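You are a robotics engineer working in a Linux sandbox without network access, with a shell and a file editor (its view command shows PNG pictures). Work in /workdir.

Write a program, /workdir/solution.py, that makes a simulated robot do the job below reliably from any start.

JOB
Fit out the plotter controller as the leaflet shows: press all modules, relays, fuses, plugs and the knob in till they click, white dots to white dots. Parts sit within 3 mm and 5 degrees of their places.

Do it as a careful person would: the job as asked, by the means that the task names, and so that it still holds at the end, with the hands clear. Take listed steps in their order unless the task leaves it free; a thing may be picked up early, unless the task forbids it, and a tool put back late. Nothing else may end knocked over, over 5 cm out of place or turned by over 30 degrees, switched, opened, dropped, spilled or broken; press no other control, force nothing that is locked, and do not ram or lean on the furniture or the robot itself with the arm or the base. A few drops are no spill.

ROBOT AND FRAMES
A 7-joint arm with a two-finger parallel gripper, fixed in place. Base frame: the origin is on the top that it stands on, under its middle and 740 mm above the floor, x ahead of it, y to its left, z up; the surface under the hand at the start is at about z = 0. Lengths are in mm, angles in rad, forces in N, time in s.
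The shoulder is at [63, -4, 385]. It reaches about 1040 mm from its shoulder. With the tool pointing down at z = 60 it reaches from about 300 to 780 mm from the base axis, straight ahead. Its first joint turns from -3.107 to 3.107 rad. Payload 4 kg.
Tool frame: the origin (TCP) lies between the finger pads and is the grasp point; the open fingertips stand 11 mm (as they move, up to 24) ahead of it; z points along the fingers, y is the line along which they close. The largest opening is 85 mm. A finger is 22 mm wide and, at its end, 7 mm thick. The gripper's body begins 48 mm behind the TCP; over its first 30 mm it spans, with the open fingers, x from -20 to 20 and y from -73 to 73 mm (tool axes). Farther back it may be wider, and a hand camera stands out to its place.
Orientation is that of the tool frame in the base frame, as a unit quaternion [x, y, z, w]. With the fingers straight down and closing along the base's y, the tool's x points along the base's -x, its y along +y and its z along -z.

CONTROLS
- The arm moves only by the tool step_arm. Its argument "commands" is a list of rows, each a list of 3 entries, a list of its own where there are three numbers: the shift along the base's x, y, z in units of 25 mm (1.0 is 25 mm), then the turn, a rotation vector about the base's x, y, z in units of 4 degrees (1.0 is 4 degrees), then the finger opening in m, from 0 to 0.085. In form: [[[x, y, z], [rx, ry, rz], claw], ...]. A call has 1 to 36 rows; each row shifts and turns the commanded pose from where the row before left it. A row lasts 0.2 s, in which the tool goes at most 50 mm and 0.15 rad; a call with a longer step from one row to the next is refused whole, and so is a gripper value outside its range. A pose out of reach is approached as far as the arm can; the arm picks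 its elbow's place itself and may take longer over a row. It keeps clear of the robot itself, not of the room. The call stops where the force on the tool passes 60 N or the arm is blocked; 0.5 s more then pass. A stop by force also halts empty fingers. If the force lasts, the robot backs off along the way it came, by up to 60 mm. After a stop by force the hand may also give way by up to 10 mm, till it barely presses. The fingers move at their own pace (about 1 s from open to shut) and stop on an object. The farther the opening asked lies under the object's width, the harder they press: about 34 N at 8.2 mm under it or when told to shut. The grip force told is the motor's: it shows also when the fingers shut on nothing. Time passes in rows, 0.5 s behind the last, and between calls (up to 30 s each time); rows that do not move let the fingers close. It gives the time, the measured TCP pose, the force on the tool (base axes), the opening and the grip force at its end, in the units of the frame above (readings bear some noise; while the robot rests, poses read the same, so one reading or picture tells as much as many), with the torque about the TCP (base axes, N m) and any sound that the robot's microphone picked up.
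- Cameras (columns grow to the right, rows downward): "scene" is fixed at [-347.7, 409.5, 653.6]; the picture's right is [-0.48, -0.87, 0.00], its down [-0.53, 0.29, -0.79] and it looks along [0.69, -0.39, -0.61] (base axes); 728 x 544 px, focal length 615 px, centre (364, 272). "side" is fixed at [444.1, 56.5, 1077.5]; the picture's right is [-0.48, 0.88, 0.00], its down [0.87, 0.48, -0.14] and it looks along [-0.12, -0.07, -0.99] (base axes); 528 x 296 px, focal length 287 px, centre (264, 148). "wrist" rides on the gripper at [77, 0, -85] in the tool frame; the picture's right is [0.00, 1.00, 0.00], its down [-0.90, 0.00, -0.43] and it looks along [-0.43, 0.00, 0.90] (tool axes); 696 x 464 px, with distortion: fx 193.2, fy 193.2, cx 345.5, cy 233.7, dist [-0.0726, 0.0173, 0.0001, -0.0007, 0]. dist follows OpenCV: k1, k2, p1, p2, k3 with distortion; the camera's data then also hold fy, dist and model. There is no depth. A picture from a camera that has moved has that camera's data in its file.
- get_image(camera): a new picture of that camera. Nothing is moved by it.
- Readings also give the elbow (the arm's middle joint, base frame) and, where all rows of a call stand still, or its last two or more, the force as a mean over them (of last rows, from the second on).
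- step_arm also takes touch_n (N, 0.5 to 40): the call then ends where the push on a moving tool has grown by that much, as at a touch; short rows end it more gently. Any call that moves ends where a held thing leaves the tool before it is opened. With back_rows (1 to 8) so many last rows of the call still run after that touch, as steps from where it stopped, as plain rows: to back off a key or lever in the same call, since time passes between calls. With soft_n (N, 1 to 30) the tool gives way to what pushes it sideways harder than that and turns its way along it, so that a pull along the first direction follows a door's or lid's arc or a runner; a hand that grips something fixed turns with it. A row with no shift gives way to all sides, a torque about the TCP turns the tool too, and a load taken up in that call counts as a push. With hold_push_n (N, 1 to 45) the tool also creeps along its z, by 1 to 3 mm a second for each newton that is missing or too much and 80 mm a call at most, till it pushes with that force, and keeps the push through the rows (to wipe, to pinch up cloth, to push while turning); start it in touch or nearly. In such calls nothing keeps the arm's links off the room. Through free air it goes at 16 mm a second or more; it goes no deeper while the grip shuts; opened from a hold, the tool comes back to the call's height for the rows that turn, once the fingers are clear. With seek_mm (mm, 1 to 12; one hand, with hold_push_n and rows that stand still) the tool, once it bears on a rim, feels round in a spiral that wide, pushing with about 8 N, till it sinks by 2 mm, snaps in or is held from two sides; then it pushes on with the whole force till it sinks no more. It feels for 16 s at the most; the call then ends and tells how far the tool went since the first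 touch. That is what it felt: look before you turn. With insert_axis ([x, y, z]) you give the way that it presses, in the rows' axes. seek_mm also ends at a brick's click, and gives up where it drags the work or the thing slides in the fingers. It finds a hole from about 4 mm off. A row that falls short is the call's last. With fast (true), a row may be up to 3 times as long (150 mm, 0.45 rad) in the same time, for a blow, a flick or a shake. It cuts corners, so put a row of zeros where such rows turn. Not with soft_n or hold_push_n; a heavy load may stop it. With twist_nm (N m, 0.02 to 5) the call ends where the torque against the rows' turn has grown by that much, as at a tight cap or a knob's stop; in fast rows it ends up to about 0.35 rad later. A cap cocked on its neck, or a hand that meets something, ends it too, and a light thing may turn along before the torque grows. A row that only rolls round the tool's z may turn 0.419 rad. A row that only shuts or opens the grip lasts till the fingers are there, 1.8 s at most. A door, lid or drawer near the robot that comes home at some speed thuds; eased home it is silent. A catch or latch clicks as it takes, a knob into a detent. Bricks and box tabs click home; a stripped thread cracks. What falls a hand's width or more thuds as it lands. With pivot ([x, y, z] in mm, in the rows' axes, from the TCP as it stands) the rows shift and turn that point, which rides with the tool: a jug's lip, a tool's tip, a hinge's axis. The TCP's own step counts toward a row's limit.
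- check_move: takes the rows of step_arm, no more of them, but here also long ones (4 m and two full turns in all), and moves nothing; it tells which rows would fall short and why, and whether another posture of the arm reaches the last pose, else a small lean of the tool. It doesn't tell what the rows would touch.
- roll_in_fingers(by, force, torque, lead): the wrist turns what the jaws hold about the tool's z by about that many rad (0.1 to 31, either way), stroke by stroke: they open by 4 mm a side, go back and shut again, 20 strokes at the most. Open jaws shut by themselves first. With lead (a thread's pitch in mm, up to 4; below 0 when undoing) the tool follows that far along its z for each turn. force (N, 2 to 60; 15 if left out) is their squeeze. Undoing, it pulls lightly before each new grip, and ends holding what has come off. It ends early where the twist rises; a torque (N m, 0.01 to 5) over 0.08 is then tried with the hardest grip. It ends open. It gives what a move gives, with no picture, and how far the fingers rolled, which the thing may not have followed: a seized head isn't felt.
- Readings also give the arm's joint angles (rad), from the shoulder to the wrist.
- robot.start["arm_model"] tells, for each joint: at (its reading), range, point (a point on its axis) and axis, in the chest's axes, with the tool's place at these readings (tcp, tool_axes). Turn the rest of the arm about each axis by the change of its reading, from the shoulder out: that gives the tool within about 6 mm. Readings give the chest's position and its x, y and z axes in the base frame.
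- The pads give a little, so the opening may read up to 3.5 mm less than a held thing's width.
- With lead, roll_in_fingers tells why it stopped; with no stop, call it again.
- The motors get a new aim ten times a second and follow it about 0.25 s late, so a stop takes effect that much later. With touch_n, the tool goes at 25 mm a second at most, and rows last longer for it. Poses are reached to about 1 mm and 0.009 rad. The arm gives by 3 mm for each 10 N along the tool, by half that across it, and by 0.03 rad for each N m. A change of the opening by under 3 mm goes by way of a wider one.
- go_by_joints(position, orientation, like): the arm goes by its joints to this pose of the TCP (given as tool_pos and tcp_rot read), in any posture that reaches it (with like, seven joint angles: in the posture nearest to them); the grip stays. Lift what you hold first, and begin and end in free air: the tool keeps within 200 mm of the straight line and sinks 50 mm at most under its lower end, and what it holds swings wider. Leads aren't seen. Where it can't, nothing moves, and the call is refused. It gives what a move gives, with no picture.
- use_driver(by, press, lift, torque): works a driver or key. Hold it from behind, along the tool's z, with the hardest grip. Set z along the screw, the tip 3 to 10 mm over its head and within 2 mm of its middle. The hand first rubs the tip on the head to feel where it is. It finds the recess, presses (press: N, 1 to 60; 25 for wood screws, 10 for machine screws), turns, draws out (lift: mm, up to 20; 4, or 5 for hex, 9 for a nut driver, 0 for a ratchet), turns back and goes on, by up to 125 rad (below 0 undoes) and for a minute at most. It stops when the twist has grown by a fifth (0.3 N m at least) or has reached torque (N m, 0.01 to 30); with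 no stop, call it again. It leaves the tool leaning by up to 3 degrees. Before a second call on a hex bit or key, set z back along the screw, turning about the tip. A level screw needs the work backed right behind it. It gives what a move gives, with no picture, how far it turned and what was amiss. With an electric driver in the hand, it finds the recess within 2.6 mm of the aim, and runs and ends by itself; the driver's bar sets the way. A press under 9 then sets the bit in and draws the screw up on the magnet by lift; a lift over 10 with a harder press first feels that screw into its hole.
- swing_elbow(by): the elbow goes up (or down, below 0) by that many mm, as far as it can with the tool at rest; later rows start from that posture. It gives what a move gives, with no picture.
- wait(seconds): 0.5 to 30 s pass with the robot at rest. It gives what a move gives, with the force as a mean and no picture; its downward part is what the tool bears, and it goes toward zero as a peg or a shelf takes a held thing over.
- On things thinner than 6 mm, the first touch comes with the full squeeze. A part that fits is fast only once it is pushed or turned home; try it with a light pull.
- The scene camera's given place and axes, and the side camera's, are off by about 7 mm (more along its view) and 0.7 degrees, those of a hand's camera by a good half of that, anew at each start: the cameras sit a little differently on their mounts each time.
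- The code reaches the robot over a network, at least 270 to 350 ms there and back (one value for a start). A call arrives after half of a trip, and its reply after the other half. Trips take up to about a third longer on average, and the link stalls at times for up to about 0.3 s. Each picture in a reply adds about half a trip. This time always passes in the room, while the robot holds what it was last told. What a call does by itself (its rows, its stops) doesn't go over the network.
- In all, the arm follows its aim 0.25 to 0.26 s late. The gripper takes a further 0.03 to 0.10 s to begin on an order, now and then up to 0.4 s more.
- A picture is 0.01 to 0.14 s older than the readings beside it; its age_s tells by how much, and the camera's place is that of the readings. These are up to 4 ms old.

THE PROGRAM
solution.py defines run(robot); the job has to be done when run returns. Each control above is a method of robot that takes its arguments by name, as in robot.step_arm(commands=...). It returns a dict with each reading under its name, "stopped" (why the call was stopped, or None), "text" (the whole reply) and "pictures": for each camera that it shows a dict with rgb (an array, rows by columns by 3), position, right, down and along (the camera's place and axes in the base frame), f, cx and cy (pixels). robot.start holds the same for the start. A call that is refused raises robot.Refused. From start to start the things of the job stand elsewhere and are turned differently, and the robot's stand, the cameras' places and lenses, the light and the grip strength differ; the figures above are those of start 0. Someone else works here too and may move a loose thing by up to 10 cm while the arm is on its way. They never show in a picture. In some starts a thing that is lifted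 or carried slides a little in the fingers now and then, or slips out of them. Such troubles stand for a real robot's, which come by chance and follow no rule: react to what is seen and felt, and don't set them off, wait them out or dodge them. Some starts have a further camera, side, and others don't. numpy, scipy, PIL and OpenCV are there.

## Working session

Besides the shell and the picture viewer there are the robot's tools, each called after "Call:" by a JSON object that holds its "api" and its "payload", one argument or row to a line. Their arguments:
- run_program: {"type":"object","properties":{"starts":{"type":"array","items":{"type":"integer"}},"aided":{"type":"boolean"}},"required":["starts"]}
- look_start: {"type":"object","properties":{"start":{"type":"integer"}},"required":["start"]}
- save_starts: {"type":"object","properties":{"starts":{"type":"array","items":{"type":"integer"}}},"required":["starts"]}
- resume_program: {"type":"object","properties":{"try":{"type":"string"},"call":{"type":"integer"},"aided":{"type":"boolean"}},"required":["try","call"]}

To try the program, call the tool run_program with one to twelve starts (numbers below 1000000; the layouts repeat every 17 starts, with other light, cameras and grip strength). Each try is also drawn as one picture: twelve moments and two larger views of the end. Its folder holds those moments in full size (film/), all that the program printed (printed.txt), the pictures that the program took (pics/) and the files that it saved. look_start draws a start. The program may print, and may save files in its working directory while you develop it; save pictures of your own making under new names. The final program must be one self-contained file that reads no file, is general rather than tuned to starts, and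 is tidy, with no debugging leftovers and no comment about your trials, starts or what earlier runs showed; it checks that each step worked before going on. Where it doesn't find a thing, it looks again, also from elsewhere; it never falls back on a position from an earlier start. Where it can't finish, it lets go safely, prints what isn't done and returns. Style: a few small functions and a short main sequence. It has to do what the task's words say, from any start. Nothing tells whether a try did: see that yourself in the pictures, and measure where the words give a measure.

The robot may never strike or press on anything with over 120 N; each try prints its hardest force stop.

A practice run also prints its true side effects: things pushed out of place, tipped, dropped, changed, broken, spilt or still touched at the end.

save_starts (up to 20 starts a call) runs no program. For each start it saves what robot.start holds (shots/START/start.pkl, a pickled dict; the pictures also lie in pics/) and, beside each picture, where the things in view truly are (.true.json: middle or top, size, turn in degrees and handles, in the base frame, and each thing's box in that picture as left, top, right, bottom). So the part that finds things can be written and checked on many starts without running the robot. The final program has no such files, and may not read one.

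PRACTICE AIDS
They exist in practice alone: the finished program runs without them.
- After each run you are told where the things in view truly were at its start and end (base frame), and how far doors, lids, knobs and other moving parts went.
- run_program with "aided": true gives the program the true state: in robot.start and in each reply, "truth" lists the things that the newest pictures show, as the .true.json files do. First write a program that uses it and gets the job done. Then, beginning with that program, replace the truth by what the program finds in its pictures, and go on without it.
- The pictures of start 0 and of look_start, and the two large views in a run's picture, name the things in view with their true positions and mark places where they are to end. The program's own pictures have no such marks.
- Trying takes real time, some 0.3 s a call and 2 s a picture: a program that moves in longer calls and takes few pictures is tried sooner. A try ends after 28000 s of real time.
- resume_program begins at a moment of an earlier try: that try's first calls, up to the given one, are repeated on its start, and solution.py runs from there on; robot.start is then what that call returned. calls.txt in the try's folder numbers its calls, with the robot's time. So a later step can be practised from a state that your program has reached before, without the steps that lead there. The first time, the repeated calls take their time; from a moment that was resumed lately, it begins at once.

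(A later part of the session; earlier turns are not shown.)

View /workdir/tmp/v1.png

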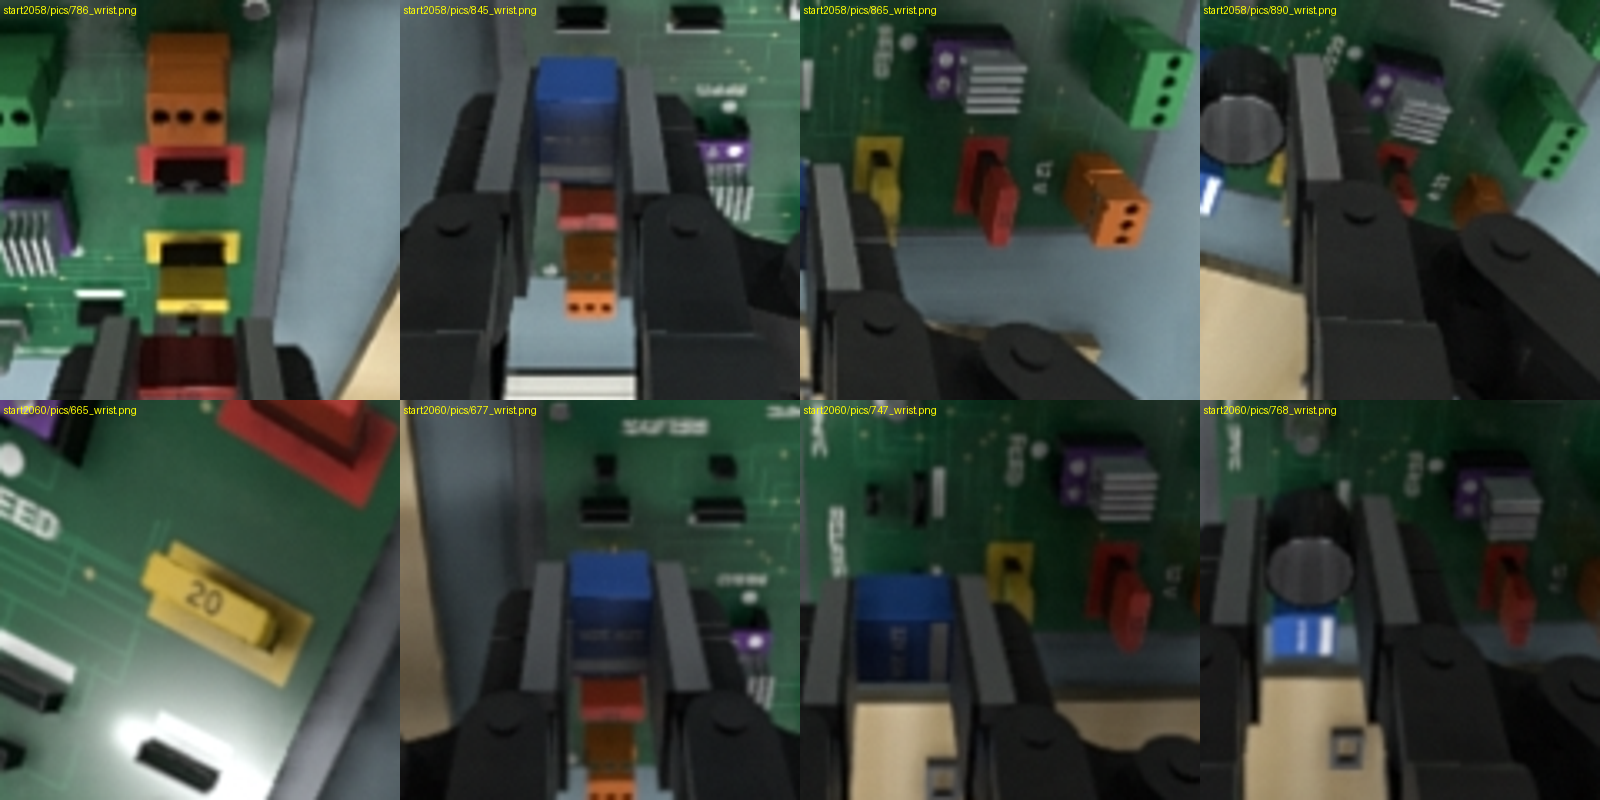

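View /workdir/tmp/v2.png

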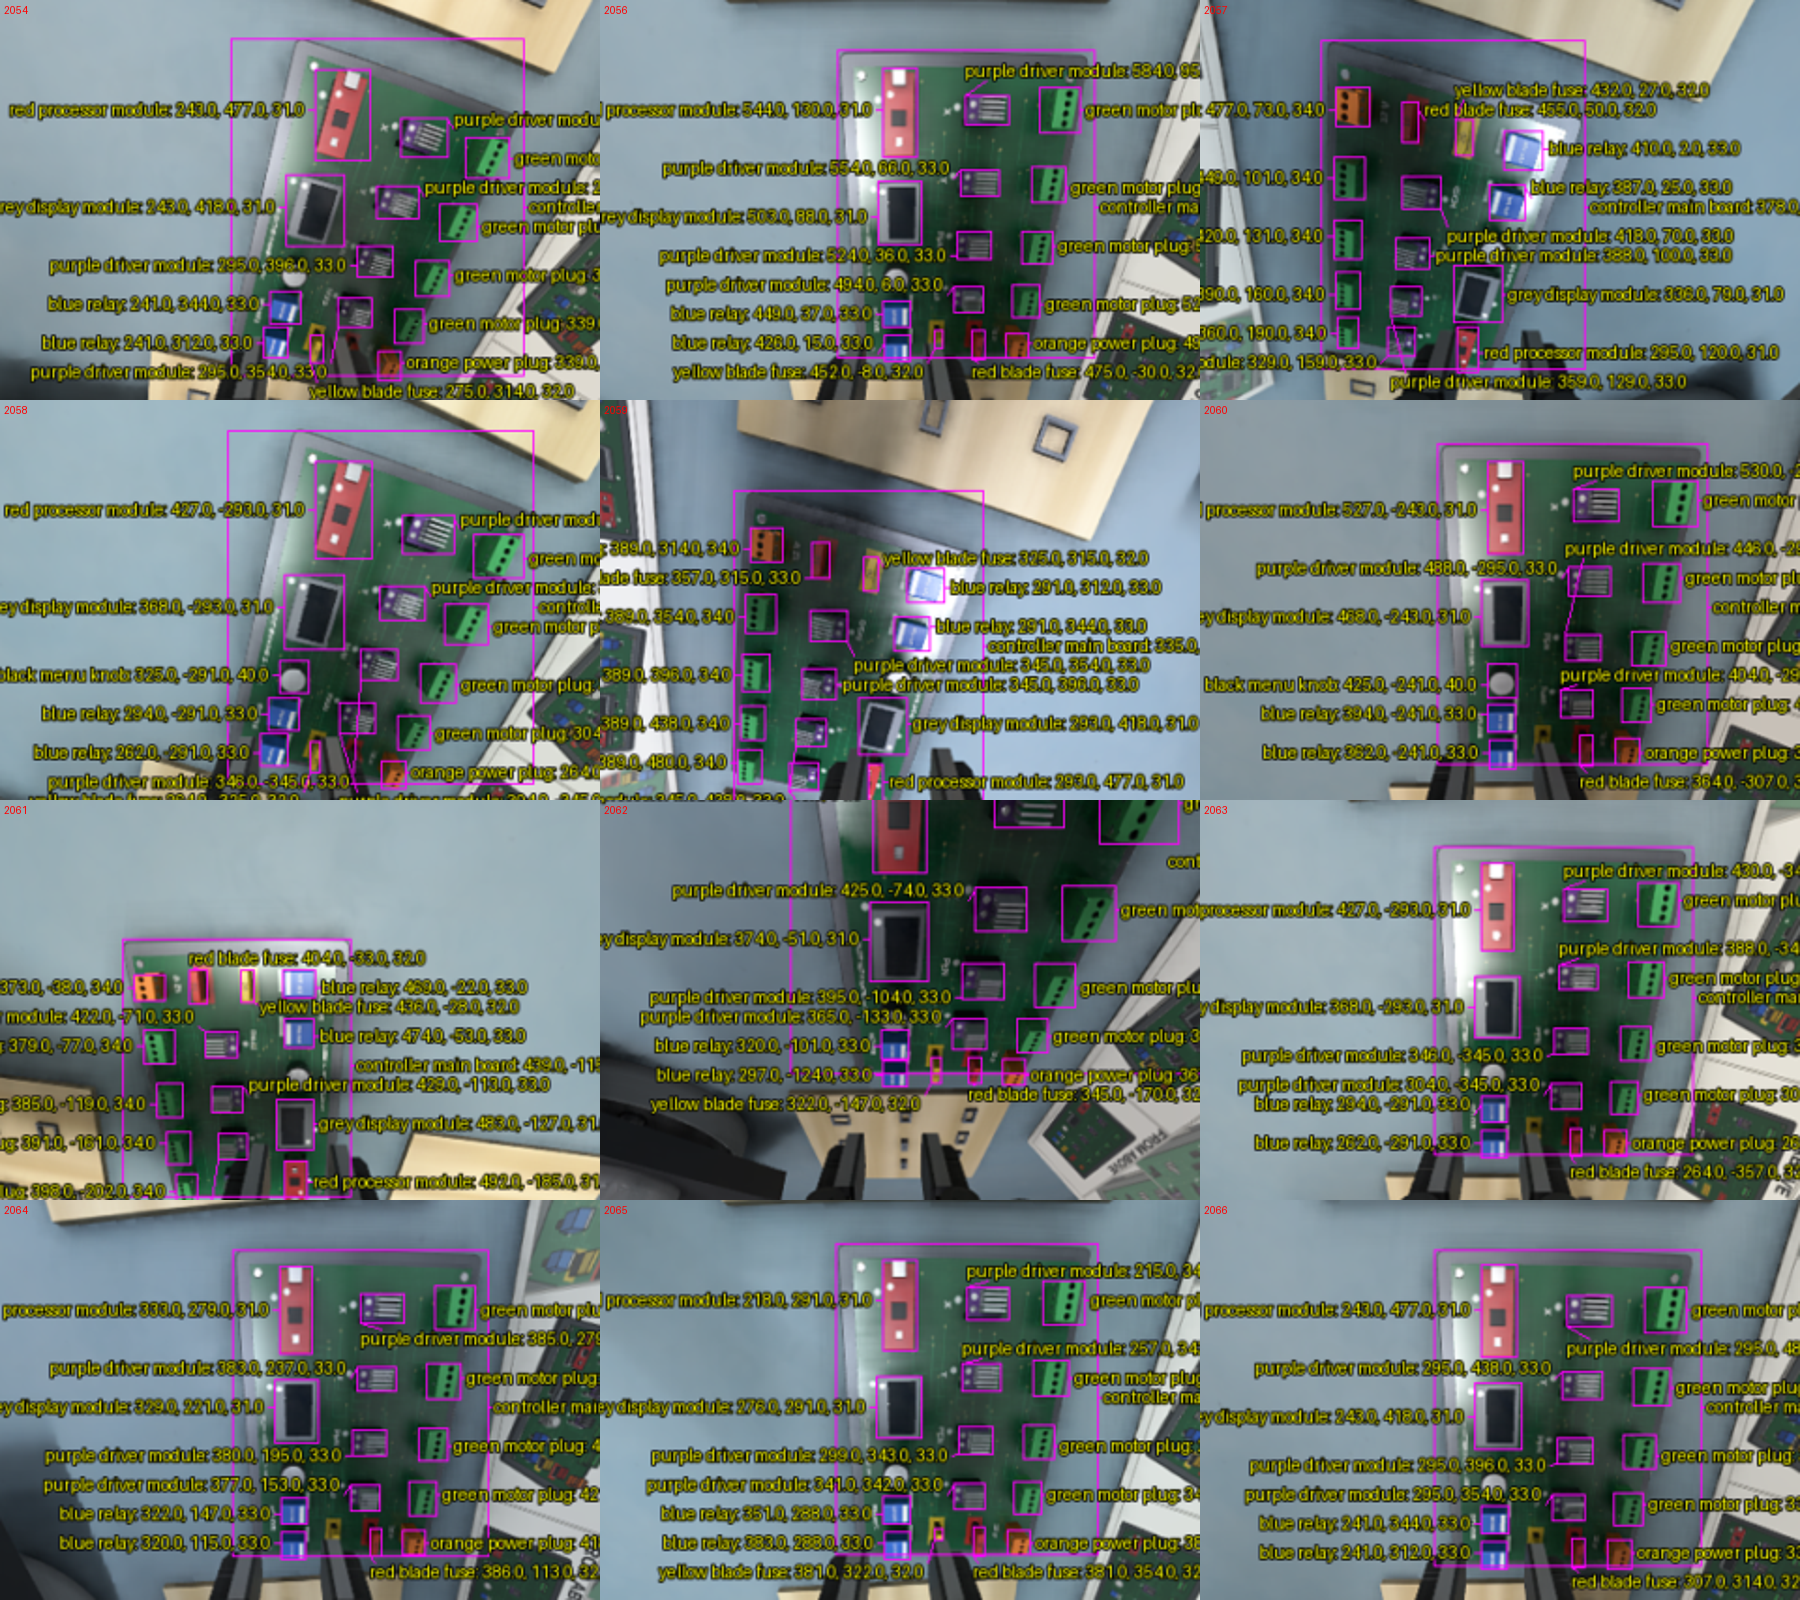

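```bash
cd /workdir; tail -8 runs/029_start2062/calls.txt | cut -c1-220; python3 - <<'E'
from PIL import Image, ImageDraw
import glob
o=Image.new('RGB',(1800,1150))
for k,s in enumerate((2057,2062,2065)):
    f=sorted(glob.glob(f'runs/029_start{s}/film/*.png'))[-1];o.paste(Image.open(f).convert('RGB').resize((600,375)),(600*k,0))
    f=sorted(glob.glob(f'runs/029_start{s}/pics/*wrist.png'),key=lambda n:int(n.split('/')[-1].split('_')[0]))[-1];o.paste(Image.open(f).convert('RGB').crop((225,110,465,270)).resize((600,400),Image.BICUBIC),(600*k,375))
    c={2057:(955,772),2062:(958,750),2065:(958,790)}[s]
    o.paste(Image.open(f'runs/029_start{s}/film.png').convert('RGB').crop((c[0]-48,c[1]-30,c[0]+48,c[1]+30)).resize((600,375),Image.BICUBIC),(600*k,775))
o.save('tmp/v3.png')
E
cmp solution.py runs/029_start2066/solution.py && echo "final = tested"; grep -n "#" solution.py | grep -v "^[0-9]*:# ----" | cut -c1-190; grep -n "^import\|^from" solution.py
```

```text
608 1561.4 s step_arm
609 1562.7 s step_arm
610 1563.9 s step_arm
611 1565.1 s step_arm
612 1570.5 s step_arm
613 1572.1 s step_arm
614 1574.0 s step_arm
615 1577.4 s step_arm
final = tested
356:        self.limits[0, 1] = 2.1  # The arm cannot get past the pole beside it.
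842:HUES = dict(green=0.3, orange=0.4, purple=0.12, yellow=0.45, red=0.35, blue=0.45)  # with the least chroma that counts
1410:        # A fuse cannot stand on its blades. Flat on top of a fitted driver, it can be taken with the whole of the pads.
1423:    longest = 39 if foot[2] == TRAY_TOP else 150  # A tray comes along if the part catches on one of its nests.
1484:        self.pinch_levels = itertools.cycle((PCB + 5, np.inf, 0))  # Pinching takes turns with sliding, which suits low parts.
1581:        inward = -0.5 * unit(seat[:3, 3])  # The arm gives outward as it pushes.
1658:                margin = 1 + self.setbacks % 3  # Another margin leads to another grasp.
1685:        for kind in LEAFLET_ORDER * 2:  # A second round takes up whatever is left over.
5:import contextlib
6:import copy
7:import functools
8:import itertools
9:from dataclasses import dataclass
11:import cv2
12:import numpy as np
13:from scipy import ndimage
14:from scipy.optimize import least_squares
15:from scipy.spatial.transform import Rotation
```

View /workdir/tmp/v3.png

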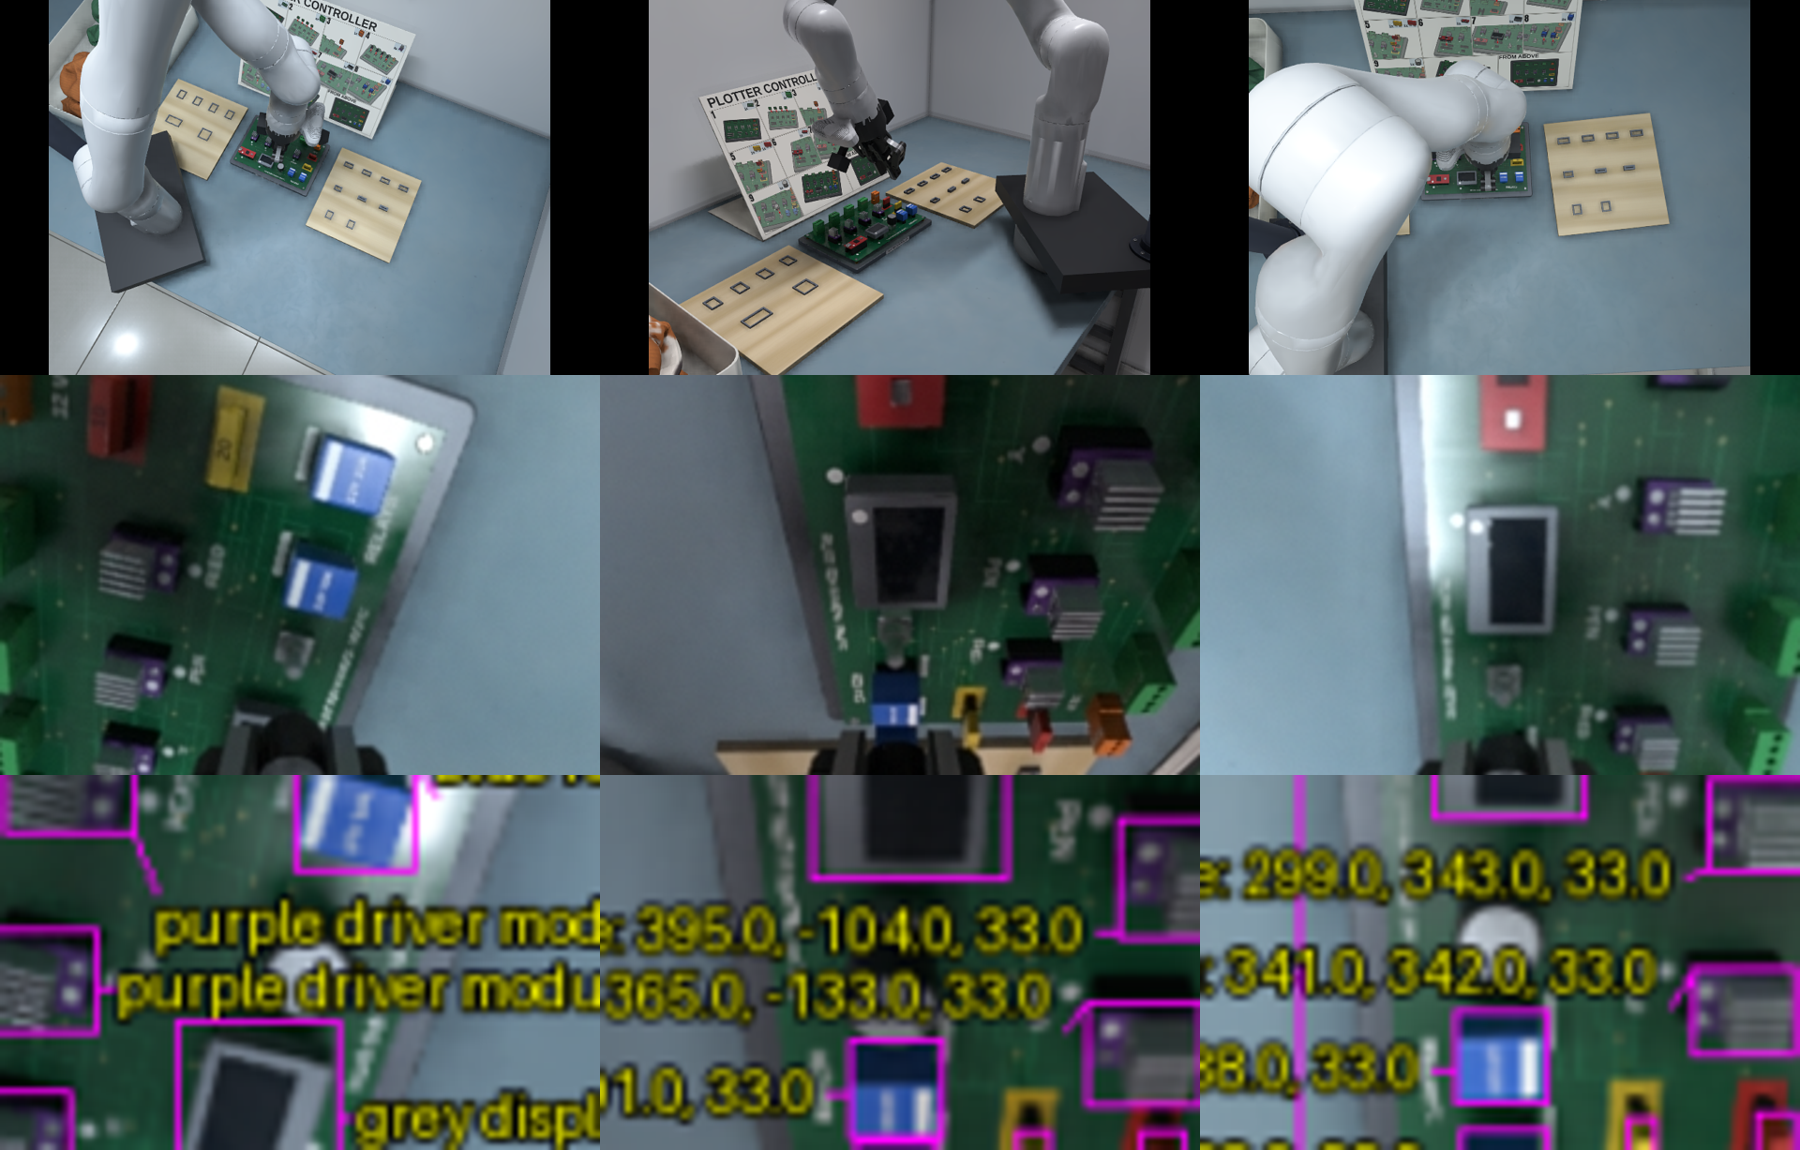

